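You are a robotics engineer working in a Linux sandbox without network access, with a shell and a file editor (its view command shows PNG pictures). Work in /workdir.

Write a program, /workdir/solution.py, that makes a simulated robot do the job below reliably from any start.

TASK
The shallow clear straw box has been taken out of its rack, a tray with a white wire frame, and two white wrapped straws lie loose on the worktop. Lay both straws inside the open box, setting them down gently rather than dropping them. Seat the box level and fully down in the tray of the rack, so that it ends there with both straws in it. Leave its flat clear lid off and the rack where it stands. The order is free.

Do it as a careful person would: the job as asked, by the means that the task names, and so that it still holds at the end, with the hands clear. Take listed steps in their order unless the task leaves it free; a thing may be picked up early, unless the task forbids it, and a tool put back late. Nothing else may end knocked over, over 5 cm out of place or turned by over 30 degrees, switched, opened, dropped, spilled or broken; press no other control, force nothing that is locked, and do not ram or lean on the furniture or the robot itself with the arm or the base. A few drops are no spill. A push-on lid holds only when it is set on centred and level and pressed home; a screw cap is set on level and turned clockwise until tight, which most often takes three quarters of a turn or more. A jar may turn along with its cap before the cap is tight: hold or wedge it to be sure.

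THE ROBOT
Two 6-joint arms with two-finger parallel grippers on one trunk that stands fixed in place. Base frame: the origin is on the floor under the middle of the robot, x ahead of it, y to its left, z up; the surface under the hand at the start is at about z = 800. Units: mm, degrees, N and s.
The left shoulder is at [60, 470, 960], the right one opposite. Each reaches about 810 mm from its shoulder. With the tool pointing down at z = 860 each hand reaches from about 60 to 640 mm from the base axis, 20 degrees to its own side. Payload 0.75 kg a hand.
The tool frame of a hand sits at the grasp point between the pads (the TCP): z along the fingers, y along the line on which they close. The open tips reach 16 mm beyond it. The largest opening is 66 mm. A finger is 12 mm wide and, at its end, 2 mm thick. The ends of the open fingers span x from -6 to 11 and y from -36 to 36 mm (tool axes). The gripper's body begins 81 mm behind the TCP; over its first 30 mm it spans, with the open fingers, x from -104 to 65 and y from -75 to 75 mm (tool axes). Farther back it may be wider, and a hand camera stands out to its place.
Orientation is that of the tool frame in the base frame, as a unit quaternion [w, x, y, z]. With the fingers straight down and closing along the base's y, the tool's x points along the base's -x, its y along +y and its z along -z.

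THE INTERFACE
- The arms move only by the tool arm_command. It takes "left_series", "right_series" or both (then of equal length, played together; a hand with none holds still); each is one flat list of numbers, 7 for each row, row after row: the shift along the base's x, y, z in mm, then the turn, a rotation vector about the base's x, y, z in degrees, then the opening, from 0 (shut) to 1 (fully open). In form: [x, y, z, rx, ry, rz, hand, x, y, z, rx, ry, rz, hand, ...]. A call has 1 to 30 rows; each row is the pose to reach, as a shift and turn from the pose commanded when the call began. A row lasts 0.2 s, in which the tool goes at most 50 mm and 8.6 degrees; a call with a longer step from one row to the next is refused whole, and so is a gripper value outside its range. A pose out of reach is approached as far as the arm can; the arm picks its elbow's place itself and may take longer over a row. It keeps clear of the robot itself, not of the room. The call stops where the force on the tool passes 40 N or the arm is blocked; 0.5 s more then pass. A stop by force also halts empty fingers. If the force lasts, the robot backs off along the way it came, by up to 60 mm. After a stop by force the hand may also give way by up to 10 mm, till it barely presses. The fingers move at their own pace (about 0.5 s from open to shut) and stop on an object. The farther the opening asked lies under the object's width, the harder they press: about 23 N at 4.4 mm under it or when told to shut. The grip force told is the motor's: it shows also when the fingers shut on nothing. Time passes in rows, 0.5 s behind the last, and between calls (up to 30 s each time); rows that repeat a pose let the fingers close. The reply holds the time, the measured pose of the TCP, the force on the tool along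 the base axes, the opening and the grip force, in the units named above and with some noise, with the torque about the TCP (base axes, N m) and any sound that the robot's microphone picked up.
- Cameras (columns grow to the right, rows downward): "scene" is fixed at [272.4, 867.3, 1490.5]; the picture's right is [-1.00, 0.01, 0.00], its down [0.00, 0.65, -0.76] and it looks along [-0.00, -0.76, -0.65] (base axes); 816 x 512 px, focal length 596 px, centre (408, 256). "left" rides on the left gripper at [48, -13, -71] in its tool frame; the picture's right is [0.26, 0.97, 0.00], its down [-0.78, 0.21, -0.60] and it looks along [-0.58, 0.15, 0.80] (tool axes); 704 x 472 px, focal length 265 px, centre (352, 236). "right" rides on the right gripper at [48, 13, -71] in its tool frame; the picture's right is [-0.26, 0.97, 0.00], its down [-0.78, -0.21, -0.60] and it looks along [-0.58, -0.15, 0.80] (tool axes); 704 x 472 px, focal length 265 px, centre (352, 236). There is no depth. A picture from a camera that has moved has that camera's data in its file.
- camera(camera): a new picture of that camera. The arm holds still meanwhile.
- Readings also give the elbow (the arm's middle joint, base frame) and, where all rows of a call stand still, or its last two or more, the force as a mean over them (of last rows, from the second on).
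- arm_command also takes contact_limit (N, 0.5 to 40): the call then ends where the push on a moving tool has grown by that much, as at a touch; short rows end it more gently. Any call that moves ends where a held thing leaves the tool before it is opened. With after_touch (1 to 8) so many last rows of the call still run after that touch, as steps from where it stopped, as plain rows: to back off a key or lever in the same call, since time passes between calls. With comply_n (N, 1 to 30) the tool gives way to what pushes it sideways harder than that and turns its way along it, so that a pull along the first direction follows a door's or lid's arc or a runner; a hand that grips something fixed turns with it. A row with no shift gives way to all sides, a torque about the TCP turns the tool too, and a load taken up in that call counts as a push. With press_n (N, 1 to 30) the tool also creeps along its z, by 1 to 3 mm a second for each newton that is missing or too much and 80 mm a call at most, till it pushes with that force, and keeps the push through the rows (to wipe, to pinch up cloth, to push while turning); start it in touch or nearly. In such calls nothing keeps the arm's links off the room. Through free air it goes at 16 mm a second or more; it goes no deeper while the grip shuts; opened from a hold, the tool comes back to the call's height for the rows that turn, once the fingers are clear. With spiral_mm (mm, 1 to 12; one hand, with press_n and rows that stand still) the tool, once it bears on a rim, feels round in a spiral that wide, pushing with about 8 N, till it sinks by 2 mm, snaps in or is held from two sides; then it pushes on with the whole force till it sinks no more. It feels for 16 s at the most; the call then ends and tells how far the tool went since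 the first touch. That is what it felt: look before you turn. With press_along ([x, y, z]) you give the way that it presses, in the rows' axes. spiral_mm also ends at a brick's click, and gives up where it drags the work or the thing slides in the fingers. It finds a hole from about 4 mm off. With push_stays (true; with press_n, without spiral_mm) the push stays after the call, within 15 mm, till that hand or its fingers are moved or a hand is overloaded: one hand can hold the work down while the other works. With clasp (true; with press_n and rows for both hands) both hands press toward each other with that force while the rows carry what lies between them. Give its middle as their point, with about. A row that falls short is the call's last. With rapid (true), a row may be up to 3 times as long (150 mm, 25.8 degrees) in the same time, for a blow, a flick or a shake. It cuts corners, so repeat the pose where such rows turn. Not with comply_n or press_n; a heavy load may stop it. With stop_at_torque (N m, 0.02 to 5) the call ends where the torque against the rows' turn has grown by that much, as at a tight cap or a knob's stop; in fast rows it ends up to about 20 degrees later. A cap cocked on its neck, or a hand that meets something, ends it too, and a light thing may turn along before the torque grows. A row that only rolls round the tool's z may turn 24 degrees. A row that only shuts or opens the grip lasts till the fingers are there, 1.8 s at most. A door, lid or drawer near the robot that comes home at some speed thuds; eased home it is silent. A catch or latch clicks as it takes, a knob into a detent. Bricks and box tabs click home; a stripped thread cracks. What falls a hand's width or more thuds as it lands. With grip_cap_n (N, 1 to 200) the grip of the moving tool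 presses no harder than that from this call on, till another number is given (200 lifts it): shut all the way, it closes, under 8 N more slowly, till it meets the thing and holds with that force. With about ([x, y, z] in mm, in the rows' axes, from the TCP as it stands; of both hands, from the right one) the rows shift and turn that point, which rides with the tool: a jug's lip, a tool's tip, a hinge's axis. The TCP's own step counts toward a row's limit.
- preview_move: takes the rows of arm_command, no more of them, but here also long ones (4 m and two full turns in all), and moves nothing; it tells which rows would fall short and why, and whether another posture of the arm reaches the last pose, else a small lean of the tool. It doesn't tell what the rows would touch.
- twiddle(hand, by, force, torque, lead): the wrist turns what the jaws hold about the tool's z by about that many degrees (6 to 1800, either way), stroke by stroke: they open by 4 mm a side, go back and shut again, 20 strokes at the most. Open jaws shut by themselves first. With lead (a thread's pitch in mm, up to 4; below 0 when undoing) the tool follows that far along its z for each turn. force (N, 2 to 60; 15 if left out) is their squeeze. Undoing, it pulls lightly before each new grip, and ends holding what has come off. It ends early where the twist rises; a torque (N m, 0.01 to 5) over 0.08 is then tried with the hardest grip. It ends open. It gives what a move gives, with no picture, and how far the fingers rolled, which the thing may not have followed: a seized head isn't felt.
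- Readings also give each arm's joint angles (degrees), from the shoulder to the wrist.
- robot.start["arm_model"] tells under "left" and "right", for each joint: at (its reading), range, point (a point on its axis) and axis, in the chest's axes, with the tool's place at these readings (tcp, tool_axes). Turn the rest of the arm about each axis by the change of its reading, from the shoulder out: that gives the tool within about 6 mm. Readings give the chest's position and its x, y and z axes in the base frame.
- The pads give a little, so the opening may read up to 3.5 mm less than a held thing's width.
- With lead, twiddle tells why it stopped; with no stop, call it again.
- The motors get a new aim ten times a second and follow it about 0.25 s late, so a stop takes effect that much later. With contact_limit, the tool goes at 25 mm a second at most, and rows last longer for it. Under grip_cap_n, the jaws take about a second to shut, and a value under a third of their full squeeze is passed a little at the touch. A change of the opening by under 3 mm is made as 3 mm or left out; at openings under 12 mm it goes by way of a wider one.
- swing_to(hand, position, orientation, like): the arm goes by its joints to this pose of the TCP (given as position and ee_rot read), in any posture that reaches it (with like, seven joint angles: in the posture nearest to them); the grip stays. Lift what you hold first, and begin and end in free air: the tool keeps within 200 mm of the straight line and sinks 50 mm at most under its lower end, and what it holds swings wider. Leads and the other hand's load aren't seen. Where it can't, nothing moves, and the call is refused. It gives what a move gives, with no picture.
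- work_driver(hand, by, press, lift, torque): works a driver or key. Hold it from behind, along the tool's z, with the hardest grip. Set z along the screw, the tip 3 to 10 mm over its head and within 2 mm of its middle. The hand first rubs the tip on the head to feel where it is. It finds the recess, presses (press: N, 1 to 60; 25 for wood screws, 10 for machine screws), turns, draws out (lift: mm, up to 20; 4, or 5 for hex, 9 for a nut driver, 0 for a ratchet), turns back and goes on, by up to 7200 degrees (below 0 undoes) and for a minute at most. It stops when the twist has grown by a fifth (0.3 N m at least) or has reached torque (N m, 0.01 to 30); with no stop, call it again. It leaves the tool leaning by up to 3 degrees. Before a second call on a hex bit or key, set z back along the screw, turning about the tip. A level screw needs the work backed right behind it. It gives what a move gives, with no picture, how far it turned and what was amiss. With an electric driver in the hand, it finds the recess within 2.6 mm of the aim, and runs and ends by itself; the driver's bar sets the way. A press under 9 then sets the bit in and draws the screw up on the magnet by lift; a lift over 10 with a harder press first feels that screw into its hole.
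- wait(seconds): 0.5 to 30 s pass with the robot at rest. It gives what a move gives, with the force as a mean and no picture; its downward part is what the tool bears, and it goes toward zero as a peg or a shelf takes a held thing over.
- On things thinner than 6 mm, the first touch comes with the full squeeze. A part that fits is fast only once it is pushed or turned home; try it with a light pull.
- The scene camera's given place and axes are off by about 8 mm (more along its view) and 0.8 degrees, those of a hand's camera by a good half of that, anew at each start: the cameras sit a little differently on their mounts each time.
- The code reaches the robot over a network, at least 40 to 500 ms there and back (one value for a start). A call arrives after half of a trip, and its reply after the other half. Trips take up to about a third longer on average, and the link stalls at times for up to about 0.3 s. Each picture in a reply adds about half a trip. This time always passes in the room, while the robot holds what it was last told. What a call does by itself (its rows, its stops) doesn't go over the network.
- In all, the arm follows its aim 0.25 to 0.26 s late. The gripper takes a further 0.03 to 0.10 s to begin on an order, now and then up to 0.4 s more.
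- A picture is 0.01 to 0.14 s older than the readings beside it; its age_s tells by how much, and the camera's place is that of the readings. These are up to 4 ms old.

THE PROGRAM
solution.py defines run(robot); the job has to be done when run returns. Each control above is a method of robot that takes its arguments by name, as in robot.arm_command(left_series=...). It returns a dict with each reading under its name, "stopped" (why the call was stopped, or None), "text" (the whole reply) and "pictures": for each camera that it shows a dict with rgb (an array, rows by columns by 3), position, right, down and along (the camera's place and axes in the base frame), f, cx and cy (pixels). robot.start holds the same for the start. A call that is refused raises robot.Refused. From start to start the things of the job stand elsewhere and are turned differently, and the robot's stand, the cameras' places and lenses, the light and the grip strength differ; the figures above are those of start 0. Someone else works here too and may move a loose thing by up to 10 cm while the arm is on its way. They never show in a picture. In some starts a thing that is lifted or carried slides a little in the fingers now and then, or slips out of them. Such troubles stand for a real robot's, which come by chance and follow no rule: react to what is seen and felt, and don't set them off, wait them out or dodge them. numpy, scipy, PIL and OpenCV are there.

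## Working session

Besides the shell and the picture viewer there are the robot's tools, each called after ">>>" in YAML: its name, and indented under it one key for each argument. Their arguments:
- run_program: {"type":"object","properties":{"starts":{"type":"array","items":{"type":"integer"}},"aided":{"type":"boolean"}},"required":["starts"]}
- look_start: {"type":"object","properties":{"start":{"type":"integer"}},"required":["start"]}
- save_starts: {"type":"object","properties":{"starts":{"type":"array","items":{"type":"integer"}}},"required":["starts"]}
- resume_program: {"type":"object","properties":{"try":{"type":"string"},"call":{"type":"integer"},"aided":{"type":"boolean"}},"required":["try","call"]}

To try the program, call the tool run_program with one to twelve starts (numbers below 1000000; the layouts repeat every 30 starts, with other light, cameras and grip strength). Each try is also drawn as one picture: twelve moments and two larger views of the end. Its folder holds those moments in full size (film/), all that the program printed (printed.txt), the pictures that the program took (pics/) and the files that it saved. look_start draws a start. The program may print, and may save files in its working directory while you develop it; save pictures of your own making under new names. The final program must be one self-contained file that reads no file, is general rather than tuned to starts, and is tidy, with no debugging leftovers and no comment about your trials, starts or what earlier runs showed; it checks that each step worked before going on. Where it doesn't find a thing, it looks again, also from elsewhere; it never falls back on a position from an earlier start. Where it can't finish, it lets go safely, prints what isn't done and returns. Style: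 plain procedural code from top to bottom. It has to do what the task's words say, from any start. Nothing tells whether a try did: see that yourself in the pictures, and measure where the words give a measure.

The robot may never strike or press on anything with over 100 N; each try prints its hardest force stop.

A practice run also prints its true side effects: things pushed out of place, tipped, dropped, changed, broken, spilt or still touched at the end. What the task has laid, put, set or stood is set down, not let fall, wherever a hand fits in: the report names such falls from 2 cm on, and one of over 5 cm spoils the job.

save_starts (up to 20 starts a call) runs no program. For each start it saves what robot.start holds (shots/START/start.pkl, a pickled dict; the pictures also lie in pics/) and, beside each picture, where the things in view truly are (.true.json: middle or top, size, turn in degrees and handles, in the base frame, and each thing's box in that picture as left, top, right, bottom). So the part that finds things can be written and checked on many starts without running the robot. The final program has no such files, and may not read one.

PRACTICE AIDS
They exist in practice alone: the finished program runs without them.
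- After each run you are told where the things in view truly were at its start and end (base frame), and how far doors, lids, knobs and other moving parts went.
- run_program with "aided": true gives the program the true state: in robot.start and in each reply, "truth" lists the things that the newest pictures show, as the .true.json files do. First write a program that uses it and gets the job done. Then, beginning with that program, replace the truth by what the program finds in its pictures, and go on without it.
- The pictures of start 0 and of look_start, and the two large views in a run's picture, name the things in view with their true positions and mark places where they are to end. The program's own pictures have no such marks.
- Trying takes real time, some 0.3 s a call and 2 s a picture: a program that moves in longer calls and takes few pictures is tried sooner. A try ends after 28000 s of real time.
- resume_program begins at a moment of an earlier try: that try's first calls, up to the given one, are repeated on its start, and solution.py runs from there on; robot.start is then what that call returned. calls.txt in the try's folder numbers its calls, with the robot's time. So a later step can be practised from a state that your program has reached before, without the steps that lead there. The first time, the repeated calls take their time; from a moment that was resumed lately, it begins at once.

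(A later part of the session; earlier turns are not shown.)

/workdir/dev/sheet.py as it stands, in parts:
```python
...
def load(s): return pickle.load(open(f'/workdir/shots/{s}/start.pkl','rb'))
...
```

```bash
cd /workdir && cat src/b_vision.py
```

```text
# ---------------------------------------------------------------- edge models

def line(a, b, pieces, ridge=False, bulge=0.0, other=0.5, slop=0.4, chance=0.8, foot=(0, 0, 0)):
    """A straight edge as rows of: start, end, the step down to the foot that forms the outline on the
    camera's side, whether it is a thin bright ridge or a step, how far the outline bulges beyond the line,
    the weight of the unusual contrast, the slop in mm and the chance that a piece shows."""
    p = np.linspace(a, b, pieces + 1)
    return [np.r_[p[i], p[i + 1], foot, ridge, bulge, other, slop, chance] for i in range(pieces)]


def ring(hx, hy, radius, z, pieces, foot=(0, 0), **look):
    """A level rectangle with round corners; pieces counts long sides, short sides and corners."""
    rows = []
    for k in range(4):
        R = frame([0, 0, 0, 90 * k, 0, 0])[:3, :3]
        u, v = (hy, hx) if k % 2 else (hx, hy)
        rows += line(R @ [u, radius - v, z], R @ [u, v - radius, z], pieces[k % 2], foot=R @ [foot[0], 0, foot[1]], **look)
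        rows += line(R @ [u - 0.09 * radius, v - 0.515 * radius, z], R @ [u - 0.515 * radius, v - 0.09 * radius, z],
                     pieces[2], foot=R @ [0.7 * foot[0], 0.7 * foot[0], foot[1]], **look)
    return rows


def rod(a, b, pieces, radius):
    look = dict(bulge=radius, other=0.7, slop=0.3, chance=0.65)
    return line(a, b, pieces, **look) + line(b, a, pieces, **look)


def edge_models():
    box = ring(58.6, 87.7, 11.2, 39.1, (6, 4, 1), ridge=True, other=0.4, slop=0.35, chance=0.7)
    box += ring(60, 89, 12.2, 39.5, (4, 3, 0), foot=(-0.4, -35.7), other=0.6, slop=1.0, chance=0.5)
    box += ring(54.2, 83.3, 12, 4.0, (4, 3, 0), ridge=True, other=0.2, slop=0.7, chance=0.35)
    rack = ring(77, 100, 23.2, 18.7, (6, 4, 1), foot=(-5.4, -15.7), bulge=1.2, other=0.6)
    rack += rod((-69, -15, 30), (-69, -15, 190), 3, 3) + rod((-69, 85, 30), (-69, 85, 190), 3, 3)
    rack += rod((-69, -48, 200.6), (-69, 118, 200.6), 4, 3.7)
    for y, radius in ((-64.3, 3.7), (-15, 3.2), (36, 3.2), (85, 3.2), (137, 3.7)):
        rack += rod((-50, y, 200), (-13, y, 202.7), 1, radius)
    straw, fingers = [], []
    for side in (1, -1):
        look = dict(bulge=2.1, other=0.4, chance=0.9)
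        straw += line((3.5 * side, -73.7 * side, 4.2), (3.5 * side, 73.7 * side, 4.2), 4, slop=0.6, **look)
        straw += line((4 * side, 76.7 * side, 4.2), (-4 * side, 76.7 * side, 4.2), 1, **look)
        for x, y in ((3.5, 57.5), (-3.5, 69.5)):        # a dark band lies near one of the ends
            straw += line((x * side, y * side, 6), (-x * side, y * side, 6), 1, other=0.1, slop=0.6, chance=0.4)
        for a, b, pieces in (((-14.5, 47.46, 14), (-8.27, 35.97, -15), 5), ((-6.5, 33, -15.65), (0.9, 33, -15.65), 2),
                             ((1.9, 33.2, -15), (19.17, 37.75, 35), 6)):
            ends = np.array([a, b]) * [1, side, 1]
            fingers += line(*ends[::side], pieces, other=0.15, slop=0.08)
    return {"box": np.array(box), "rack": np.array(rack), "straw": np.array(straw),
            "left": np.array(fingers), "right": np.array(fingers)}


EDGES = edge_models()
CONVINCING = {"rack": 90, "box": 60, "straw": 22, "fingers": 45}    # log odds that a fit needs to stand alone
RIDGE, BULGE, OTHER, SLOP, CHANCE = range(9, 14)


def outline(T, edges, use_foot=None):
    """The ends of a model's edges in a camera's frame, and which of them lie at the foot."""
    top = edges[:, :6].reshape(-1, 2, 3)
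    top, foot = carry(T, top), carry(T, top + edges[:, None, 6:9])
    if use_foot is None:
        use_foot = np.sum(np.cross(top[:, 0], top[:, 1]) * foot[:, 0], 1) > 1e-3
    ends = np.where(use_foot[:, None, None], foot, top)
    outward = np.cross(ends[:, 0], ends[:, 1])
    return ends + (outward * (edges[:, BULGE] / norm(outward, axis=1))[:, None])[:, None], use_foot


# ---------------------------------------------------------------- fitting a model to a picture

def pixels(view, points):
    return view.centre + view.f * points[..., :2] / np.maximum(points[..., 2:], 3)


def make_view(s, camera, picture):
    """A grey picture in which the robot is blanked out."""
    grey = picture["rgb"].astype(np.float32) @ np.float32([0.33, 0.42, 0.25])
    view = SimpleNamespace(camera=camera, f=picture["f"], centre=np.array([picture["cx"], picture["cy"]]) - 0.5, whole=grey)
    view.grain = 5 * np.percentile(np.abs(np.diff(cv2.GaussianBlur(grey, (0, 0), 0.9), axis=0)), 35)
    to_camera = inv(camera_frame(s, camera, s.x))
    hidden = np.zeros(grey.shape, np.uint8)
    for hand in HANDS:
        opening = s.reply[f"{hand}_opening"]
        frames = links(hand, joints(hand, place(s, hand)))
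        if hand == camera:
            finger = ([(-8.3, 3, -TIP), (2, 0, -TIP), (-8.3, 0, -TIP), (26, 6, 55), (-20, 24, 40), (26, 60, 55)],
                      [(-24, 6, 35), (-25, 40, 35), (20, 6, 55), (-20, 6, 58), (-25, 52, 58), (-15, 8, 18), (-15, 20, 18)])
            bodies = [(2, (np.array(part) + [0, opening / 2, 0]) * [1, side, 1]) for part in finger for side in (1, -1)]
        else:
            bodies = [(link, corners(np.subtract(low, radius), np.add(high, radius)))
                      for link, low, high, radius in arm_shapes(opening)]
        for link, points in bodies:
            points = carry(to_camera @ frames[link], points)
            if points[:, 2].max() > 3:
                cv2.fillConvexPoly(hidden, cv2.convexHull(pixels(view, points).astype(np.int32)), 1)
    view.grey = np.where(cv2.dilate(hidden, np.ones((5, 5), np.uint8)), np.float32("nan"), grey)
    return view


def taken_by_others(s, view, name, x):
    """A mask of what the other things account for in a view: their edges, and the whole of a straw."""
    taken = np.zeros_like(view.grey)
    if name in HANDS or name in STRAWS and s.held.get(name) in HANDS:
        return taken
    to_camera = inv(camera_frame(s, view.camera, x))
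    for other in s.known - s.amiss - {name}:
        T, edges = to_camera @ place(s, other, x), EDGES[kind(other)]
        ends = np.vstack([outline(T, edges)[0], outline(T, edges, np.zeros(len(edges), bool))[0]])
        ends = np.round(pixels(view, ends[ends[..., 2].min(1) > 15])).astype(np.int32)
        cv2.polylines(taken, list(ends), False, 1, 3)
        if other in STRAWS and len(ends):
            cv2.fillConvexPoly(taken, cv2.convexHull(ends.reshape(-1, 2)), 1)
    return taken


def edge_peaks(view, grey, taken, ends, normal, edges, scale, reach):
    """For each piece of edge: the offsets of likely edges across it, how much each stands out among its
    neighbours, and whether the piece itself is in plain view."""
    step, most, window = 0.5, 10, max(reach, 20)
    offsets = np.arange(-window - 10, window + 10.1, step)
    along = np.linspace(ends[:, 0], ends[:, 1], 25, axis=1)[:, 1::2]
    grid = (along[:, :, None] + normal[:, None, None] * offsets[:, None]).astype(np.float32).reshape(-1, len(offsets), 2)
    profiles, taken = (cv2.remap(image, grid, None, cv2.INTER_LINEAR, borderValue=np.nan).reshape(len(ends), 12, -1).mean(1)
                       for image in (grey, taken))
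    rises = ndimage.gaussian_filter1d(profiles, 0.9 / step, order=1, axis=1, truncate=3) * 2.3 / step
    noise = view.grain / np.sqrt(np.clip(norm(ends[:, 1] - ends[:, 0], axis=1) / 3, 1, 12)) + 0.25
    found, gain, seen = np.zeros((len(ends), most)), np.zeros((len(ends), most)), np.zeros(len(ends), bool)
    for i, (rise, edge) in enumerate(zip(rises, edges)):
        if edge[RIDGE]:
            half = np.clip(scale[i], 1.1, 6)
            up, down = np.interp(offsets - half, offsets, rise), -np.interp(offsets + half, offsets, rise)
            strength = np.maximum(up + down, -edge[OTHER] * (up + down)) / 2 - 0.15 * np.abs(up - down)
        else:
            strength = np.maximum(rise, -edge[OTHER] * rise)
        plain = np.isfinite(strength) & (np.abs(offsets) <= window) & (taken[i] < 0.7)
        seen[i] = plain[np.abs(offsets) <= 1].all()
        r = np.where(plain, strength / noise[i], np.inf)
        k = 1 + np.flatnonzero((r[1:-1] > r[:-2]) & (r[1:-1] >= r[2:]) & plain[1:-1] & (r[1:-1] > 1))
        rivals = np.sum(np.minimum(r[k] / r[k, None], 1)**3, 1) - 1
        rarity = 1 / (0.2 / r[k]**2 + 0.004 + rivals / max(plain.sum() * step, 20))
        best = np.argsort(-rarity * (np.abs(offsets[k]) <= reach))[:most]
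        k = k[best]
        found[i, :len(k)] = offsets[k] + step / 2 * (r[k - 1] - r[k + 1]) / (r[k - 1] - 2 * r[k] + r[k + 1])
        gain[i, :len(k)] = rarity[best] * edge[CHANCE] / (1 - edge[CHANCE])
    return found, gain, seen


def pair_up(J, found, gain, mean, cov, sigma, beam):
    """Beam search for the likeliest choice of one peak, or none, for each piece of edge."""
    mean, cov, score, picks = mean[None], cov[None], np.zeros(1), np.full((1, len(J)), -1)
    for i in np.argsort(-np.log1p(gain.max(1)) * np.random.default_rng(beam).uniform(0.3, 1, len(J))):
        lever = cov @ J[i]
        variance = lever @ J[i] + sigma[i]**2
        miss = found[i] - (mean @ J[i])[:, None]
        like = gain[i] * np.exp(-0.5 * miss**2 / variance[:, None]) / np.sqrt(2 * np.pi * variance)[:, None]
        like = np.c_[like, np.ones(len(like))]
        settled = (variance < 2 * sigma[i]**2 + 0.5)[:, None]
        like = np.where(settled, (like == like.max(1, keepdims=True)) * like.sum(1, keepdims=True), like)
        total = (score[:, None] + np.log(like + 1e-300)).ravel()
        kept = np.argsort(-total)[:beam]
        kept = kept[total[kept] > total[kept[0]] - 25]
        parent, peak = np.divmod(kept, like.shape[1])
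        peak[peak == found.shape[1]] = -1
        pull = lever[parent] * ((peak >= 0) / variance[parent])[:, None]
        mean, cov = mean[parent] + pull * miss[parent, peak, None], cov[parent] - pull[:, :, None] * lever[parent, None]
        score, picks = total[kept], picks[parent]
        picks[:, i] = peak
    return mean[0], picks[0]


def fit(s, view, name, x, P, near=False):
    """Fit a thing's edges, or the open fingers', to a view; near says that the guess is right to a few pixels.
    Gives the log odds of the fit, the share of the model in plain view and, if the fit is clear,
    the camera that saw it and the state that follows from it."""
    def sight(states):
        return inv(camera_frame(s, view.camera, states)) @ place(s, name, states)

    edges, unit = EDGES[kind(name)], np.eye(6)
    grey = 60 * np.log(view.whole + 30) if name in HANDS else view.grey
    root, back = np.linalg.cholesky(P), inv(sight(x))
    basis = root @ np.linalg.svd(slopes(lambda y: pose_of(back @ sight(y)), x) @ root, full_matrices=False)[2].T
    z, info = np.zeros(6), 0 * unit
    for turn in range(4):
        sights = sight(x + np.vstack([z, z + 1e-3 * unit]) @ basis.T)
        ends, use_foot = outline(sights[0], edges)
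        uv = pixels(view, ends)
        length = norm(uv[:, 1] - uv[:, 0], axis=1)
        use = (ends[..., 2].min(1) > 15) & (length > 2.5) & np.all(np.abs(uv.mean(1) - view.centre) < view.centre + 10, 1)
        if use.sum() < 4:
            return SimpleNamespace(score=0.0, share=0.0, by=set(), x=x, P=P)
        uv, middle = uv[use], uv[use].mean(1)
        normal = (uv[:, 1] - uv[:, 0])[:, ::-1] * [1, -1] / length[use, None]
        J = np.stack([np.sum((pixels(view, outline(T, edges, use_foot)[0][use]).mean(1) - middle) * normal, 1) / 1e-3
                      for T in sights[1:]], 1)
        cov = inv(unit + (near * J.T @ J / (1.5 * len(J)) if turn == 0 else info / (400 if turn == 1 else 40)))
        spread = np.sqrt(np.sum(J @ cov * J, 1))
        scale = np.hypot(view.f, np.sum((middle - view.centre) * normal, 1)) / ends[use, :, 2].mean(1)
        if turn < 2:
            taken = taken_by_others(s, view, name, x + basis @ z)
        found, gain, seen = edge_peaks(view, grey, taken, uv, normal, edges[use], scale, int(np.clip(3 * spread.max(), 6, 60)))
        sigma = np.sqrt(0.25**2 + (edges[use, SLOP] * scale * (1 + use_foot[use]))**2 + (0.09 * spread)**2)
        step, picks = pair_up(J, found, gain, -cov @ z, cov, sigma, 600 if turn == 0 else 100)
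        offset = found[np.arange(len(J)), picks]
        for _ in range(4):
            weight = (picks >= 0) / (sigma**2 + (offset - J @ step)**2 / 4)
            info = J.T @ (J * weight[:, None])
            step = np.linalg.solve(unit + info, J.T @ (weight * offset) - z)
        z = z + step
    like = np.sum(gain * np.exp(-0.5 * ((found - (J @ step)[:, None]) / sigma[:, None])**2), 1) / (2.5 * sigma)
    score = np.sum(seen * np.log((1 - edges[use, CHANCE]) * (1 + like))) - z @ z / 2 - np.linalg.slogdet(unit + info)[1] / 2
    if score < 8:
        return SimpleNamespace(score=score, share=seen.sum() / len(edges), by=set(), x=x, P=P)
    return SimpleNamespace(score=score, share=seen.sum() / len(edges), by={view.camera}, x=x + basis @ z,
                           P=P - basis @ (unit - inv(unit + info / 3)) @ basis.T)


# ---------------------------------------------------------------- seeking a thing

def sweep(s, view, name, area):
    """The most promising places (x, y, yaw) of a thing that lies on the worktop, within an area."""
    hx, hy, height = OUTLINE[kind(name)]
    cell = 1.87
    nx, ny = round(hx / cell), round(hy / cell)
    middle = area.mean(0)
    to_camera = inv(camera_frame(s, view.camera, s.x))
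    lens = np.array([[view.f, 0, view.centre[0]], [0, view.f, view.centre[1]], [0, 0, 1]])
    blur = np.clip(0.4 * cell * view.f / norm(to_camera @ [*middle, TABLE, 1]), 0.5, 2)
    images = cv2.merge([cv2.GaussianBlur(view.grey, (0, 0), blur), cv2.dilate(taken_by_others(s, view, name, s.x), np.ones((3, 3)))])
    found = []
    for yaw in np.arange(0, 180, 2.5):
        T = frame([*middle, TABLE + height, yaw, 0, 0])
        size = ((np.abs(T[:2, :2].T) @ (area[1] - middle) + [hx, hy]) / cell).astype(int) + 6
        cells = np.array([[cell, 0, -cell * size[0]], [0, cell, -cell * size[1]], [0, 0, 0], [0, 0, 1]])
        flat, taken = cv2.split(cv2.warpPerspective(images, lens @ (to_camera @ T @ cells)[:3], tuple(2 * size + 1),
                                                    flags=cv2.INTER_LINEAR | cv2.WARP_INVERSE_MAP, borderValue=(np.nan, 0)))
        total = 0
        for axis, half, length in ((1, nx, ny), (0, ny, nx)):
            along = lambda n: (1, n) if axis else (n, 1)
            rise = np.gradient(flat, axis=axis)
            plain = cv2.blur((np.isfinite(rise) & (taken < 0.5)).astype(np.float32), along(5)) > 0.3
            rise = np.abs(cv2.blur(np.nan_to_num(rise), along(min(9, 2 * length - 1))))
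            rise /= rise + 2 * cv2.blur(rise, (15, 15)) + 0.2 * view.grain + 0.2
            rise = cv2.dilate(np.where(plain, rise, np.float32(0.2)), np.ones(along(3)))
            side = np.log(cv2.blur(rise, along(2 * int(0.85 * length) + 1)) + 0.05) * np.sqrt(length)
            total = total + np.roll(side, half, axis) + np.roll(side, -half, axis)
        v, u = np.nonzero(total == cv2.dilate(total, np.ones((7, 7))))
        spots = (T @ cells @ [u, v, np.ones(len(u))])[:2].T
        within = np.all((spots > area[0]) & (spots < area[1]), 1)
        found.append(np.c_[total[v, u], spots, np.full(len(u), yaw)][within])
    found, best = np.vstack(found), []
    while len(found) and len(best) < 6:
        _, x, y, yaw = found[found[:, 0].argmax()]
        best.append((x, y, yaw))
        found = found[(np.hypot(found[:, 1] - x, found[:, 2] - y) > 15) | (np.abs(wrap(found[:, 3] - yaw, 180)) > 10)]
    return best


def support(s, name, spot):
    """The height of what a thing lies on at a spot: the worktop, the tray's floor or the box's."""
    height = TABLE
    for under, floor in (("rack", TRAY_FLOOR), ("box", BOX_FLOOR)):
        if under in s.known and THINGS.index(under) < THINGS.index(name):
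            T = place(s, under)
            x, y = (inv(T) @ [*spot[:2], T[2, 3], 1])[:2]
            if np.all(np.abs([x, y]) < OUTLINE[under][:2]):
                height = T[2] @ [x, y, floor, 1]
    return height


def rests(s, name, T):
    """Whether a thing at the frame T is borne on all sides and cuts into nothing."""
    half = np.array(OUTLINE[kind(name)][:2])
    feet = carry(T, corners([*(3.5 - half), 0], [*(half - 3.5), 0]))
    points = [[[*foot[:2], support(s, name, foot)] for foot in feet]]
    for under in s.known.intersection(THINGS[:THINGS.index(name)] + STRAWS * (name in STRAWS)) - {name}:
        points.append(carry(place(s, under), rim_beads(*OUTLINE[kind(under)])))
    local = carry(inv(T), np.vstack(points))
    beyond = np.max(np.abs(local[:, :2]) - half, 1)
    bearing = local[(beyond < 6) & (local[:, 2] > -5), :2]
    return not np.any(local[beyond < -2, 2] > 7) and np.all(np.any(bearing < 0, 0) & np.any(bearing > 0, 0))


def fit_all(s, pairs, first):
    """Carry a fit on through pairs of a view and a thing, adding up the scores."""
    for view, name in pairs:
        more = fit(s, view, name, first.x, first.P)
        first = SimpleNamespace(score=first.score + more.score, share=max(first.share, more.share), by=first.by | more.by,
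                                x=more.x, P=more.P)
    return first


def pairs_for(s, views, name):
    """Each view with a thing, and with what lies in it."""
    return [(view, part) for view in views for part in THINGS if part == name or part in s.known and s.held.get(part) == name]


def track(s, views, name):
    """Fit a thing near where it is believed to be. Each pair in turn leads the way, and the best outcome counts."""
    pairs, nothing = pairs_for(s, views, name), SimpleNamespace(score=0.0, share=0.0, by=set(), x=s.x, P=s.P)
    return max((fit_all(s, pairs[k:] + pairs[:k], nothing) for k in range(len(pairs))), key=lambda f: f.score)


def seek(s, views, name):
    """Fits of a thing at its most promising poses: around its last place if that is known, else anywhere.
    A thing that has been handled may also lean on a rim."""
    area, last = WORKTOP, pose_of(place(s, name))
    if name in s.known:
        area = np.clip(last[:2] + [[-130], [130]], *WORKTOP)
    to_holder = inv(place(s, s.held[name])) if name in s.held else np.eye(4)
    lies = [(0, [30, 30, 0.5, 20, 0.4, 0.4], 0)]
    if name in s.handled:
        lies.append((8, [30, 30, 8, 20, 5, 5], 20) if name == "box" else (20, [30, 30, 15, 20, 1, 10], 10))
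    likenesses = {"rack": poses(0, 0, 0, [0, 180], 0, 0), "box": np.zeros((1, 6)), "straw": poses(0, [0, -19, 19], 0, 0, 0, 0)}
    fits = []
    for view in views:
        tried = []
        guesses = [(*spot, True) for spot in sweep(s, view, name, area)] + [(*last[[0, 1, 3]], False)] * (name in s.handled)
        for x, y, yaw, near in guesses:
            for rise, sigma, handicap in lies:
                guess = frame([x, y, support(s, name, (x, y)) + rise, last[3] + wrap(yaw - last[3], 180), 0, 0])
                for pose in pose_of(to_holder @ guess @ frame(likenesses[kind(name)])):
                    tried.append(fit(s, view, name, *reset(s.x, s.P, name, pose, sigma), near))
                    tried[-1].score -= handicap
        others = [pair for pair in pairs_for(s, views, name) if not (pair[0] is view and pair[1] == name)]
        fits += [fit_all(s, others, f) for f in sorted(tried, key=lambda f: -f.score)[:4] if f.by]
    return [f for f in fits if rests(s, name, place(s, name, f.x))]


def register(s, view, names):
    """Fit a hand's picture to things that the scene camera has just seen, beginning with each in turn.
    The belief about the arm is begun anew if that explains the picture much better."""
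    def explain(first_x, first_P):
        best = 20, first_x, first_P
        for k in range(len(names)):
            total, x, P = 0, first_x, first_P
            for name in names[k:] + names[:k]:
                f = fit(s, view, name, x, P)
                if not f.by and total == 0:
                    break
                total, x, P = total + max(f.score, 0), f.x, f.P
            best = max(best, (total, x, P), key=lambda tried: tried[0])
        return best

    hand = view.camera
    x, P = reset(s.x, s.P, hand, 0, np.zeros_like(s.x[AT[hand]]))
    P[AT[hand], AT[hand]] = s.first_P[AT[hand], AT[hand]]
    kept, anew = explain(s.x, s.P), explain(x, P)
    _, s.x, s.P = anew if anew[0] > 1.3 * kept[0] + 25 else kept


def update(s, views, names, hunt, thorough):
    """Fit these things to the views, and seek those in hunt afresh; if thorough, also those that are in view
    but don't fit. Gives the cameras that saw each thing."""
    seen, scores = {}, {}
    s.amiss = set()
    for name in [name for name in names if name in s.known]:
        f, enough = track(s, views, name), CONVINCING[kind(name)]
        scores[name] = f.score
        if f.by and f.score > enough * min(f.share, 0.5):
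            s.x, s.P, seen[name] = f.x, f.P, f.by
        if f.share > 0.6 and f.score < enough:
            s.amiss.add(name)
    for name in names:
        if (name in hunt or thorough and name in s.amiss) and not carried(s, name):
            f = max(seek(s, views, name), key=lambda f: f.score, default=None)
            if f and f.score > max(CONVINCING[kind(name)], scores.get(name, 0) + 8):
                s.x, s.P, seen[name] = f.x, f.P, f.by
                s.known.add(name)
        if name in seen:
            s.amiss.discard(name)
    return seen


def fit_fingers(s, hand, picture):
    """Learn from the open fingers in a hand's picture how the camera sits on the hand."""
    if s.reply[f"{hand}_opening"] > OPEN - 1:
        fingers = fit(s, make_view(s, hand, picture), hand, s.x, s.P)
        if fingers.score > CONVINCING["fingers"]:
            s.x, s.P = fingers.x, fingers.P


def look(s, hands, hunt=()):
    """Take pictures with the scene camera and those of these hands, and bring the belief up to date.
    Gives the cameras that saw each thing."""
    views = []
    for camera in ("scene", *hands):
        picture = s.robot.camera(camera=camera)["pictures"][camera]
        if camera in HANDS:
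            s.q[camera] = joints(camera, given_frame(picture) @ inv(s.mount[camera]))
            fit_fingers(s, camera, picture)
        views.append(make_view(s, camera, picture))
    for name in s.known:
        doubt(s, name, [0.4, 0.4, 0, 0.2, 0, 0])
    seen = update(s, views[:1], [name for name in THINGS if not carried(s, name)], set(hunt) - s.known, False)
    for view in views[1:]:
        register(s, view, list(seen))
    return update(s, views, THINGS, hunt, True)
```

```bash
cd /workdir && cat src/c_plan.py; cat dev/hooks.py; cat dev/pinchtest.py; cat dev/pd.py; cat dev/sub.py
```

```text
# ---------------------------------------------------------------- room to move

def obstacles(s, hand, load):
    """What a hand has to miss, as rows of: a ball's middle, its radius and the gap that counts as ample."""
    other = HANDS[1 - HANDS.index(hand)]
    frames = links(other, joints(other, place(s, other)))
    groups = [(carry(frames[link], np.unique(corners(low, high), axis=0) if link == 2 else beads(low, high, 50)), radius + 5, 35)
              for link, low, high, radius in arm_shapes(OPEN)]
    balls = {"rack": [(np.vstack([beads(a, b, 14) for a, b in WIRES]), 5, 22), (rim_beads(77, 100, 17), 2, 4)],
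             "box": [(rim_beads(58.6, 87.7, 38), 2, 8)], "straw": [(beads((0, -75, 3), (0, 75, 3), 12), -20, 30)]}
    for name in sorted(s.known - {load}):
        if s.held.get(name, "nothing") not in (hand, load):
            groups += [(carry(place(s, name), points), radius, ample) for points, radius, ample in balls[kind(name)]]
    return np.vstack([np.c_[points, [(radius, ample)] * len(points)] for points, radius, ample in groups]).astype(np.float32)


def room(s, hand, way, opening, load=None, grip=None):
    """How freely a hand stands at each pose, from 1 (ample room) through 0 (touching, or at a joint's limit)
    to less. A load is no obstacle to it; given the load's frame in the hand, grip, it needs room as well."""
    T = frame(way)
    q = joints_for(s, hand, way)
    wrist = T[:, :3, 3] + HAND * T[:, :3, 2] - SHOULDER[hand] - s.x[AT[f"{hand} base"]]
    free = np.min([np.ones(len(q)), (600 - norm(wrist, axis=1)) / 20, (norm(wrist[:, :2], axis=1) - 90) / 40,
                   (78 - q[:, 1]) / 5, (155 - q[:, 2]) / 10, (110 - np.abs(q[:, 3])) / 20, (q[:, 4] - 15) / 15,
                   (122 - q[:, 4]) / 6, (170 - np.abs(q[:, 5])) / 10], 0)
    k = np.flatnonzero(free > -1)
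    frames = list(links(hand, joints(hand, T[k])))
    shapes = arm_shapes(opening)
    if grip is not None:
        frames.append((T @ grip)[k])
        shapes.append((3, (-50, -79, 10), (50, 79, 30), 10) if load == "box" else (3, (-3, -76, 3), (3, 76, 3), 3))
    balls = obstacles(s, hand, load)
    local = [np.moveaxis(carry(inv(F).astype(np.float32), balls[:, :3]), -1, 0).copy() for F in frames]
    for link, low, high, radius in shapes:
        out = [np.abs(p - np.float32((a + b) / 2)) - np.float32((b - a) / 2) for p, a, b in zip(local[link], low, high)]
        gap = np.sqrt(sum(np.maximum(d, 0)**2 for d in out)) + np.minimum(np.maximum(np.maximum(*out[:2]), out[2]), 0)
        ample = np.maximum(balls[:, 4], 13 if link == 3 else 0)
        free[k] = np.minimum(free[k], np.min((gap - (radius + balls[:, 3])) / ample, 1))
        if link >= 2:
            x, y, z = np.moveaxis(carry(frames[link], corners(low, high)), -1, 0)
            clear = [np.maximum(x - 170, z - 826),                  # the robot's own platform
                     np.maximum(610 - x, z - 1060),                 # the sink and what stands beside it
                     np.max([490 - x, y + 340, z - 920], 0)]
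            if link == 2 and radius:
                clear.append(z - TABLE + 5)
            if "rack" not in s.known:
                clear.append(z - 1000)
            free[k] = np.minimum(free[k], (np.min(clear, (0, 2)) - radius) / 18)
    return free


def unwound(hand, pose):
    """Poses with the yaw counted as the wrist has to turn."""
    q, pose = joints(hand, frame(pose)), np.array(pose, float)
    pose[..., 3] += 360 * np.round((q[..., 0] - q[..., 5] - pose[..., 3]) / 360)
    return pose


def hand_pose(s, hand):
    return unwound(hand, pose_of(place(s, hand)))


def distance(a, b):
    return norm((np.asarray(a) - b) * [1, 1, 1, 1.5, 2, 2], axis=-1)


def route(s, hand, start, goal, opening, load=None, grip=None):
    """A way through three via points that keeps clear, the least room along it and its cost.
    A load stays level, low and over the worktop."""
    start, goal = unwound(hand, [start, goal])
    best = np.linspace(start, goal, 5)
    if load:
        best[2:4, 2] = best[:, 2].max()
    steps = np.linspace(0, 1, 13)[1:, None]
    spread = np.array([70, 70, 15, 25, 0, 0] if load else [70, 70, 70, 25, 8, 0])
    for scale, count in ((0, 1), (1.4, 200), (1, 120), (0.7, 80), (0.5, 60), (0.3, 60), (0.2, 60), (0.1, 60)):
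        ways = np.repeat(best[None], count, 0)
        nudge = s.random.normal(size=(count - 1, 3, 6)) * 0.7 + s.random.normal(size=(count - 1, 1, 6))
        ways[1:, 1:4] += scale * spread * nudge * s.random.random((count - 1, 1, 1))
        ways[:, :, 2] = np.maximum(ways[:, :, 2], min(start[2], goal[2]))
        points = (ways[:, :-1, None] + steps * np.diff(ways, axis=1)[:, :, None]).reshape(-1, 6)
        free = room(s, hand, points, opening, load, grip).reshape(count, -1)
        toll = 1 + 30 * (1 - free)**2 + 100 * (free < 0.2)
        if load:
            middle = (frame(points) @ grip)[:, :3, 3].reshape(count, -1, 3)
            toll += (middle[..., 2] - TABLE) / 25 + np.maximum(260 - middle[..., 0], 0) / 10
        costs = np.sum(toll * np.repeat(distance(ways[:, 1:], ways[:, :-1]), len(steps), 1), 1) / len(steps)
        k = costs.argmin()
        best, least = ways[k], free[k].min()
        if scale == 0 and (least > 0.95 and not load or distance(start, goal) < 40):
            break
    return best[1:], least, costs[k]


def viewpoint(s, hand, target, range_, near):
    """A free pose, not far from near, in which the hand's camera has an open view of a point."""
    count = 1500
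    way = poses(0, 0, 0, s.random.uniform(-180, 180, count), s.random.uniform(-45, 10, count), 0)
    way[::3, 3:] = near[3:]
    ranges = range_ * s.random.uniform(1, 1.7, count)
    eye = s.mount[hand][:3, 3]
    aims = eye + ranges[:, None] * poses(0, 0, 0, 0.33, s.random.uniform(-0.25, 0.25, count), -0.93)[:, 3:]
    way[:, :3] = target - (frame(way)[:, :3, :3] @ aims[..., None])[..., 0]
    way = unwound(hand, way)
    rays = carry(frame(way), eye[None])[:, 0] - target
    rays /= norm(rays, axis=1)[:, None]
    arm = obstacles(s, hand, None)
    arm = arm[(arm[:, 4] > 30) & (arm[:, 2] > target[2] + 70), :3] - target
    miss = np.sqrt(np.maximum(np.sum(arm**2, 1) - np.maximum(rays @ arm.T, 0)**2, 0)).min(1)
    cost = (10 * (1 - room(s, hand, way, OPEN)) + np.maximum(80 - miss, 0) / 25 + 2 * ranges / range_
            + 3 * (1 - rays[:, 2]) + distance(way, near) / 250)
    return way[cost.argmin()]


# ---------------------------------------------------------------- where to take hold and where to set down

# The openings for taking and for letting go, the lift that clears the rim of the thing's container,
# the height of the hand's last look over its grip, and the range of a close look.
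HANDLING = {"straw": SimpleNamespace(gape=30, release=19, lift=46, hover=45, range=210),
            "box": SimpleNamespace(gape=28, release=16, lift=34, hover=38, range=270)}


def holds(name):
    """The ways to take hold of a thing: its frames in the hand, and how awkward each is."""
    tilts = (0, -15, 15, -30, 30)
    if name == "box":
        pads = [[58.7, y, 29, yaw, tilt, 0, abs(y) / 40] for y in (0, -25, 25, -50, 50) for yaw in (90, -90) for tilt in tilts]
        pads += [[x, 87.7, 29, yaw, tilt, 0, 0.6 + abs(x) / 40] for x in (0, -25, 25) for yaw in (0, 180) for tilt in tilts]
        pads = np.vstack([pads, np.array(pads) * [-1, -1, 1, 1, 1, 1, 1] + [0, 0, 0, 180, 0, 0, 0]])
        to_hand = frame([3, 0, 6, 0, 0, 0])
    else:
        pads = np.array([[0, y, abs(tilt) / 12, yaw, tilt, 0, abs(y) / 25] for y in (0, -15, 15, -30, 30)
                         for yaw in (90, -90) for tilt in tilts])
        to_hand = frame([3, 0, TIP, 0, 0, 0])
    return inv(frame(pads[:, :6]) @ to_hand), pads[:, 6] + np.abs(pads[:, 4]) / 50


def goals(s, name):
    """The frames at which a thing may be set down, and how awkward each is."""
    if name == "box":
        return place(s, "rack") @ frame([[3, 0, TRAY_FLOOR, turn, 0, 0] for turn in (0, 180)]), np.zeros(2)
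    spots = np.array([[x, 0, BOX_FLOOR, skew + turn, 0, 0] for x in (0, -8, 8, -14, 14) for skew in (-20, 20) for turn in (0, 180)])
    frames, costs = place(s, "box") @ frame(spots), (14 - np.abs(spots[:, 0])) / 10
    spine = beads((0, -76, 0), (0, 76, 0), 4)
    for other in set(STRAWS) - {name}:
        gaps = norm(carry(frames, spine)[:, :, None] - carry(place(s, other), spine), axis=-1).min((1, 2))
        costs += np.maximum(24 - gaps, 0) / 4
    return frames, costs


def strain(s, hand, name, frames, grips):
    """The cost of having a thing at each of these frames (rows) in each of these grips (columns), there and
    lifted, and the hand's poses for that."""
    how = HANDLING[kind(name)]
    way = unwound(hand, pose_of(frames[:, None] @ inv(grips)))
    free = np.min([room(s, hand, way.reshape(-1, 6) + [0, 0, rise, 0, 0, 0], how.release, name)
                   for rise in (0, how.lift)], 0).reshape(way.shape[:2])
    return np.where(free > 0.2, 6 * (1 - free), np.inf), way


def plans(s, name, hands, frames, costs):
    """The ways to bring a thing to one of these frames, best first: cost, hand, grip and the frame's index."""
    grips, awkward = holds(name)
    found = []
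    for hand in hands:
        cost, way = strain(s, hand, name, np.concatenate([place(s, name)[None], frames]), grips)
        total = cost[0] + cost[1:] + awkward + costs[:, None] + distance(way[1:], way[0]) / 300
        total += distance(way[0], hand_pose(s, hand)) / 600
        found += [(total[k, g], hand, grips[g], k) for k, g in zip(*np.nonzero(np.isfinite(total)))]
    return sorted(found, key=lambda plan: plan[0])


def lifted(s, hand, name, T, grip):
    """The hand's pose when it holds a thing at carrying height over the frame T."""
    lift = HANDLING[kind(name)].lift if name == "box" or support(s, name, T[:2, 3]) > TABLE else 20
    return unwound(hand, pose_of(T @ inv(grip))) + [0, 0, lift, 0, 0, 0]


def choose(s, name, hands, frames, costs):
    """The best plan whose way is clear as well, or None."""
    checked = []
    for cost, hand, grip, k in plans(s, name, hands, frames, costs)[:6]:
        if checked and min(plan[0] for plan in checked) < cost + 1:
            break
        ends = [lifted(s, hand, name, T, grip) for T in (place(s, name), frames[k])]
        _, least, toll = route(s, hand, *ends, 0, name, grip)
        if least > 0.15:
            checked.append((cost + toll / 1000, hand, grip, k))
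    return min(checked, key=lambda plan: plan[0], default=None)


def stopovers(s):
    """Free spots on the worktop from which the box goes easily into the rack, and the cost of that."""
    spots = s.random.uniform([290, -250, TABLE, -90, 0, 0], [460, 300, TABLE, 90, 0, 0], (150, 6))
    rim = carry(inv(place(s, "rack")) @ frame(spots), rim_beads(60, 89, 0))
    frames = frame(spots[np.max(np.abs(rim[..., :2]) - [77, 100], 2).min(1) > 25])
    grips, awkward = holds("box")
    costs = np.full(len(frames), np.inf)
    for hand in HANDS:
        seating = strain(s, hand, "box", goals(s, "box")[0], grips)[0].min(0) + awkward
        good = np.argsort(seating)[:20]
        costs = np.minimum(costs, np.min(strain(s, hand, "box", frames, grips[good])[0] + seating[good], 1))
    good = np.argsort(costs)[:30]
    return frames[good], costs[good]




# ================================================================ development hooks
import pickle, time, copy
np.set_printoptions(suppress=True, linewidth=200, precision=1)
_LOG=[];_T={'truth':{}};_OUT=open('trace.txt','w')
def _p(*a):
    print(*a,file=_OUT,flush=True)
def _wrap(name,after):
    f=globals()[name]
    def g(*a,**k):
        t=time.process_time()
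        try: r=f(*a,**k)
        except Exception as e:
            _p('   !',name,repr(e)[:200]);raise
        after(r,time.process_time()-t,*a,**k);return r
    globals()[name]=g
def _state(s):
    return {k:copy.deepcopy(v) for k,v in vars(s).items() if k not in('robot','reply')}|{'reply':{k:v for k,v in s.reply.items() if k not in('pictures',)}}
def _true(name,truth,est):
    out=[]
    for t in truth or []:
        k={'wrapped straw':'straw','clear straw box':'box'}.get(t['name'],'rack' if t['name']=='cup rack' and 'top' in t else None)
        if k==kind(name):
            c=np.array(t.get('centre',t.get('top')),float);h={'straw':3,'box':20,'rack':4}[k]
            m=carry(frame(est),np.array([[0,0,h]]))[0]
            out.append(np.r_[m-c,wrap(est[3]-t['yaw'],360 if k=='rack' else 180),t.get('tilt',0)])
    return min(out,key=lambda e:norm(e[:4])) if out else None
class _Robot:
    def __init__(self,r): self.r=r;self.start=r.start;self.Refused=r.Refused;self.pics={};self.n=0
    def camera(self,camera):
        r=self.r.camera(camera=camera);self.n+=1;self.pics[camera]=r['pictures'][camera]
        if r.get('truth'): _T['truth']=_T.get('now',[])+r['truth'];_T['now']=_T['truth']
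        return r
    def swing_to(self,**k):
        self.n+=1;return self.r.swing_to(**k)
    def arm_command(self,**k):
        self.n+=1;return self.r.arm_command(**k)
_look=look;_track=track;_seek=seek
def track(s,views,name):
    r=_track(s,views,name);_T.setdefault('fits',{}).setdefault(name,[]).append('t%d/%.1f'%(r.score,r.share));return r
def seek(s,views,name):
    r=_seek(s,views,name);b=sorted(r,key=lambda f:-f.score);out=[]
    for f in b:
        if all(norm(place(s,name,f.x)[:3,3]-place(s,name,g.x)[:3,3])>4 or abs(wrap(f.x[AT[name]][3]-g.x[AT[name]][3]))>5 for g in out): out.append(f)
    _T.setdefault('fits',{}).setdefault(name,[]).append('['+' '.join('%d'%f.score for f in out[:3])+']');return r
def look(s,hands,hunt=()):
    cameras=['scene',*hands]
    before=_state(s);_T['now']=[];_T['fits']={};t=time.process_time()
    seen=_look(s,hands,hunt)
    _p('#%d LOOK %d'%(s.robot.n,len(_LOG)),cameras,'hunt',list(hunt),'%.1fs'%(time.process_time()-t))
    for n in THINGS:
        if n in s.known:
            p=pose_of(place(s,n));e=_true(n,_T['truth'],p)
            _p('     %-6s'%n[:6],''.join(c[0] if c in seen.get(n,()) else '-' for c in ('scene','left','right')),p,s.held.get(n,''),' '.join(_T['fits'].get(n,[])),'' if e is None else 'ERR %s'%e)
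        elif n in _T['fits']: _p('     %-6s'%n[:6],'unknown',' '.join(_T['fits'][n]))
    pics={c:{k:(cv2.imencode('.png',v[...,::-1])[1] if k=='rgb' else v) for k,v in s.robot.pics[c].items()} for c in cameras}
    _LOG.append(dict(before=before,after=_state(s),pics=pics,cameras=list(cameras),hunt=list(hunt),seen=seen,truth=_T['truth'],n=s.robot.n))
    return seen
def _moved(r,t,s,hand,way,pace=22):
    g=unwound(hand,np.array(way)[-1]);_p('#%d move'%s.robot.n,hand[0],g,'err',hand_pose(s,hand)-g,'F',s.reply[hand+'_ft_force'],'op',s.reply[hand+'_opening'],s.reply[hand+'_grasp_force'],'t',s.reply['clock'])
_wrap('move',_moved)
_wrap('fingers',lambda r,t,s,hand,opening:_p('#%d fingers'%s.robot.n,hand[0],opening,'->',s.reply[hand+'_opening'],s.reply[hand+'_grasp_force'],hand_pose(s,hand)))
_wrap('choose',lambda r,t,s,name,*a:_p('CHOOSE',name,None if r is None else ('%.1f'%r[0],r[1],pose_of(inv(r[2])),pose_of(a[1][r[3]])),'%.1fs'%t))
_wrap('route',lambda r,t,s,hand,*a:_p('   route',hand[0],'least %.2f'%r[1],'%.1fs'%t) if r[1]<.8 else None)
_wrap('pinch',lambda r,t,s,hand:_p('#%d pinch'%s.robot.n,'%.2f'%s.opening[hand],'->',s.reply[hand+'_opening'],s.reply[hand+'_grasp_force'],hand_pose(s,hand)))
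_register=register
def register(s,view,names):
    h=view.camera;a=pose_of(place(s,h));v=np.trace(s.P[AT[h],AT[h]]);_register(s,view,names);d=wrap(pose_of(place(s,h))-a)
    for k in _T['fits'].values():
        if k[-1]!='|': k.append('|')
    if norm(d[:3])>3 or norm(d[3:])>1.5 or np.trace(s.P[AT[h],AT[h]])>v+.01: _p('   register',h,d,'ANEW' if np.trace(s.P[AT[h],AT[h]])>v+.01 else '')
_wrap('swing',lambda r,t,s,hand,pose:_moved(r,t,s,hand,[pose]))
_touch=touch_down
def touch_down(s,hand,pose):
    k=len(_SENT);r=_touch(s,hand,pose)
    _p('#%d touch'%s.robot.n,hand[0],pose,r,'z',np.array([x['z1']-pose[2] for x in _SENT[k:]]),'Fz',np.array([x['F'][2] for x in _SENT[k:]]),'err',hand_pose(s,hand)-unwound(hand,pose))
    return r
_SENT=[];_send=send
def send(s,hand,commands,openings):
    rec=dict(hand=hand,q0=s.q[hand].copy(),c0=s.command[hand].copy(),commands=np.array(commands),held=dict(s.held),t0=s.reply['clock'],z=hand_pose(s,hand)[2])
    try: _send(s,hand,commands,openings)
    finally:
        rec.update(q=s.q[hand].copy(),t=s.reply['clock'],stopped=s.reply.get('stopped'),z1=hand_pose(s,hand)[2],F=s.reply[hand+'_ft_force']);_SENT.append(rec)
        if len(openings)>1: _p('   jaws',np.round(openings,2).tolist(),s.reply[hand+'_opening'],s.reply[hand+'_grasp_force'],'%.1fs'%(rec['t']-rec['t0']))
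_run=run
def run(robot):
    try: _run(_Robot(robot))
    finally: pickle.dump(_LOG,open('looks.pkl','wb'));pickle.dump(_SENT,open('sent.pkl','wb'))

import time
def go(robot,ops,wig=0,**k): return robot.arm_command(left_series=[v for i,op in enumerate(ops) for v in [0,0,wig*((len(ops)-1-i)%2),0,0,0,op/66]],**k)
def prepare(robot,lift=1.5):
    st=robot.start
    s=SimpleNamespace(robot=robot,reply=st,x=np.zeros(ENDS[-1]),P=np.eye(ENDS[-1]),held={},q={},command={},trim={},opening={})
    for h in HANDS: s.q[h]=joints(h,read_frame(st,h));s.trim[h]=np.zeros((2,6));s.opening[h]=30;s.command[h]=command_for(s,h,s.q[h])
    p0=hand_pose(s,'left')
    for i in range(5):
        move(s,'left',[p0+[0,0,lift+.5*i,0,0,0]],pace=10)
        if hand_pose(s,'left')[2]>p0[2]+lift-.7: break
    print('lifted',i,np.round(hand_pose(s,'left')-p0,1));return s
def gauge(robot):
    R=[go(robot,[op]*2)['left_opening'] for op in (30,25,20)]
    return np.angle(np.sum(np.exp(2j*np.pi*np.array(R))))/(2*np.pi),R
def O(u): return min(u,2*u-10)
import numpy as np,sys,glob
D=np.load(glob.glob('/workdir/runs/%03d_*/D.npy'%int(sys.argv[1]))[0])
dur=np.r_[np.nan,D[1:,8]-D[:-1,9]]
for m in np.unique(D[:,0]):
    k=np.flatnonzero(D[:,0]==m);base=np.nanmedian(dur[k]);print('mode',m,'n',len(k),'spikes',(D[k][:,[4,6]].max(1)>10.5).sum(),'weak',(D[k,6]<1.6).sum(),'long',(dur[k]>base+.9).sum(),'dur %.1f'%base)
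    if '-v' in sys.argv:
        k=k[np.argsort(D[k,1])]
        print(' '.join('%.1f%+.1f:%s%s'%(D[i,1],D[i,2],'%.0f'%D[i,6] if abs(D[i,6]-D[i,4])<1.5 else '%.0f>%.0f'%(D[i,4],D[i,6]),'*'*int(dur[i]>base+.9)) for i in k))
A,B,C,D,E,H=['/workdir/'+f for f in ('src/a_head.py','src/b_vision.py','src/c_plan.py','src/d_move.py','src/e_job.py','dev/hooks.py')]
def sub(path, old, new, count=1):
    t=open(path).read()
    assert t.count(old)>=1,(path,old)
    open(path,'w').write(t.replace(old,new,count))
def between(path,a,b,new):
    t=open(path).read();i=t.index(a);j=t.index(b,i) if b else len(t)
    open(path,'w').write(t[:i]+new+t[j:])
```

```bash
cd /workdir && tail -60 solution.py; python -c "
import numpy as np
np.set_printoptions(linewidth=200,precision=2,suppress=True)
D=np.load('runs/038_start19/D.npy'); print(D.shape); print(D[:25])"
```

```text
def travel(s, hand, goal, load=None):
    """Move a hand to a pose along a clear way."""
    start = hand_pose(s, hand)
    grip = frame(s.x[AT[load]]) if load else None
    opening = s.reply[f"{hand}_opening"]
    at_ends = room(s, hand, np.array([start, goal]), opening, load, grip)
    for wanted in (0.5, 0.35, 0.2, 0.1):
        way, least, _ = route(s, hand, start, goal, opening, load, grip)
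        if least > min(wanted, at_ends[0] - 0.05, max(at_ends[1] - 0.05, 0.1)):
            return move(s, hand, way, pace=22 if least > 0.7 else 12)
    raise Setback(f"there is no clear way for the {hand} hand")


def park(s, hand):
    """Take a hand out of the way, to where its camera overlooks the worktop."""
    side = 1 if hand == "left" else -1
    pose = np.array([230, 400 * side, 1090, -55 * side, -15, 0])
    if distance(pose, hand_pose(s, hand)) > 30:
        travel(s, hand, pose)
    if s.opening[hand] < OPEN:
        fingers(s, hand, OPEN)


def rise(s, hand, height):
    """Lift a hand straight up, or as near to that as there is room for."""
    start = hand_pose(s, hand)
    ends = start + [[x, y, z, 0, 0, 0] for z in (height, 0.7 * height) for x in (0, -8, 8) for y in (0, -8, 8)]
    free = room(s, hand, ends, s.reply[f"{hand}_opening"])
    move(s, hand, [ends[np.argmax(np.minimum(free, 0.5))]], pace=10)



import time
def go(robot,ops,wig=0,**k): return robot.arm_command(left_series=[v for i,op in enumerate(ops) for v in [0,0,wig*((len(ops)-1-i)%2),0,0,0,op/66]],**k)
def prepare(robot,lift=1.5):
    st=robot.start
    s=SimpleNamespace(robot=robot,reply=st,x=np.zeros(ENDS[-1]),P=np.eye(ENDS[-1]),held={},q={},command={},trim={},opening={})
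    for h in HANDS: s.q[h]=joints(h,read_frame(st,h));s.trim[h]=np.zeros((2,6));s.opening[h]=30;s.command[h]=command_for(s,h,s.q[h])
    p0=hand_pose(s,'left')
    for i in range(5):
        move(s,'left',[p0+[0,0,lift+.5*i,0,0,0]],pace=10)
        if hand_pose(s,'left')[2]>p0[2]+lift-.7: break
    print('lifted',i,np.round(hand_pose(s,'left')-p0,1));return s
def gauge(robot):
    R=[go(robot,[op]*2)['left_opening'] for op in (30,25,20)]
    return np.angle(np.sum(np.exp(2j*np.pi*np.array(R))))/(2*np.pi),R
def O(u): return min(u,2*u-10)
def run(robot):
    rng=np.random.default_rng();prepare(robot);D=[]
    for i in range(210):
        mode=i%3;ph,R=gauge(robot);t0=go(robot,[20])['clock'] if 0 else None
        g=9.5+(ph-9.5)%1+(rng.random()<.25);g-=g>10.9;d=rng.uniform(-.4,.4);ask=O(g+d);time.sleep(rng.random()*.1)
        t=time.time()
        if mode==0: a=go(robot,[ask]*2)
        elif mode==1: a=go(robot,[ask,11.0,11.0])
        else: a=go(robot,[ask,ask,11.0,11.0,11.0],wig=.6)
        b=go(robot,[ask if mode==0 else 11.0]*2)
        D.append([mode,g,d,a['left_opening'],a['left_grasp_force'],b['left_opening'],b['left_grasp_force'],b['clock']-a['clock'],a['clock'],b['clock'],*R])
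    np.save('D.npy',np.array(D))
(210, 13)
[[  0.     9.97   0.28  10.9    3.6   10.9    3.5    1.2   64.2   65.4   30.    25.    19.9 ]
 [  1.     9.97   0.32  11.3    1.1   11.3    0.9    1.2   71.7   72.9   30.    25.    19.9 ]
 [  2.    10.26  -0.08   8.2   23.2   10.3    0.     1.2   78.6   79.8   30.2   25.2   20.4 ]
 [  0.    10.26   0.35  10.3    0.1   10.3    0.     1.2   85.8   87.    30.2   25.2   20.4 ]
 [  1.    10.26   0.18  10.3    0.1   10.3    0.1    1.2   93.    94.2   30.2   25.2   20.4 ]
 [  2.    10.26  -0.23  10.3    0.1   10.3    0.1    1.3  100.2  101.5   30.2   25.2   20.4 ]
 [  0.    10.26   0.05  10.3    0.1   10.3    0.1    1.2  107.   108.2   30.2   25.2   20.4 ]
 [  1.    10.26   0.03  10.3    0.    10.3    0.1    1.2  113.8  115.    30.2   25.2   20.4 ]
 [  2.    10.26  -0.12  10.3    0.    10.3    0.1    1.2  121.2  122.4   30.2   25.2   20.4 ]
 [  0.    10.26   0.07  10.3    0.    10.3    0.1    1.3  127.8  129.1   30.2   25.2   20.4 ]
 [  1.    10.4   -0.07  10.5    0.1   10.5    0.     1.3  134.9  136.2   30.2   25.6   20.4 ]
 [  2.    10.2   -0.17  10.3    0.1   10.3    0.     1.2  142.5  143.7   30.2   25.2   20.2 ]
 [  0.    10.2   -0.29  10.3    0.1   10.3    0.     1.2  149.5  150.7   30.2   25.2   20.2 ]
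 [  1.    10.2    0.4   10.3    0.1   10.3    0.     1.3  156.6  157.9   30.2   25.2   20.2 ]
 [  2.    10.2    0.08  10.3    0.    10.3    0.1    1.2  164.   165.2   30.2   25.2   20.2 ]
 [  0.    10.2    0.24  10.3    0.    10.3    0.1    1.2  170.7  171.9   30.2   25.2   20.2 ]
 [  1.    10.2   -0.36  10.3    0.    10.3    0.     1.2  178.4  179.6   30.2   25.2   20.2 ]
 [  2.    10.2   -0.35  10.3    0.2   10.3    0.     1.2  185.9  187.1   30.2   25.2   20.2 ]
 [  0.    10.2    0.13  10.3    0.1   10.3    0.1    1.2  192.3  193.5   30.2   25.2   20.2 ]
 [  1.    10.2   -0.03  10.3    0.    10.3    0.     1.2  199.3  200.5   30.2   25.2   20.2 ]
 [  2.    10.2    0.05  10.3    0.    10.3    0.1    1.2  206.7  207.9   30.2   25.2   20.2 ]
 [  0.    10.26  -0.13  10.3    0.1   10.3    0.1    1.3  213.3  214.6   29.2   25.2   20.4 ]
 [  1.    10.26  -0.07  10.3    0.1   10.3    0.1    1.3  220.5  221.8   30.2   25.2   20.4 ]
 [  2.    10.26   0.37  10.3    0.    10.3    0.     1.2  228.5  229.7   30.2   25.2   20.4 ]
 [  0.    10.26  -0.04  10.3    0.1   10.3    0.     1.2  235.1  236.3   30.2   25.2   20.4 ]]
```

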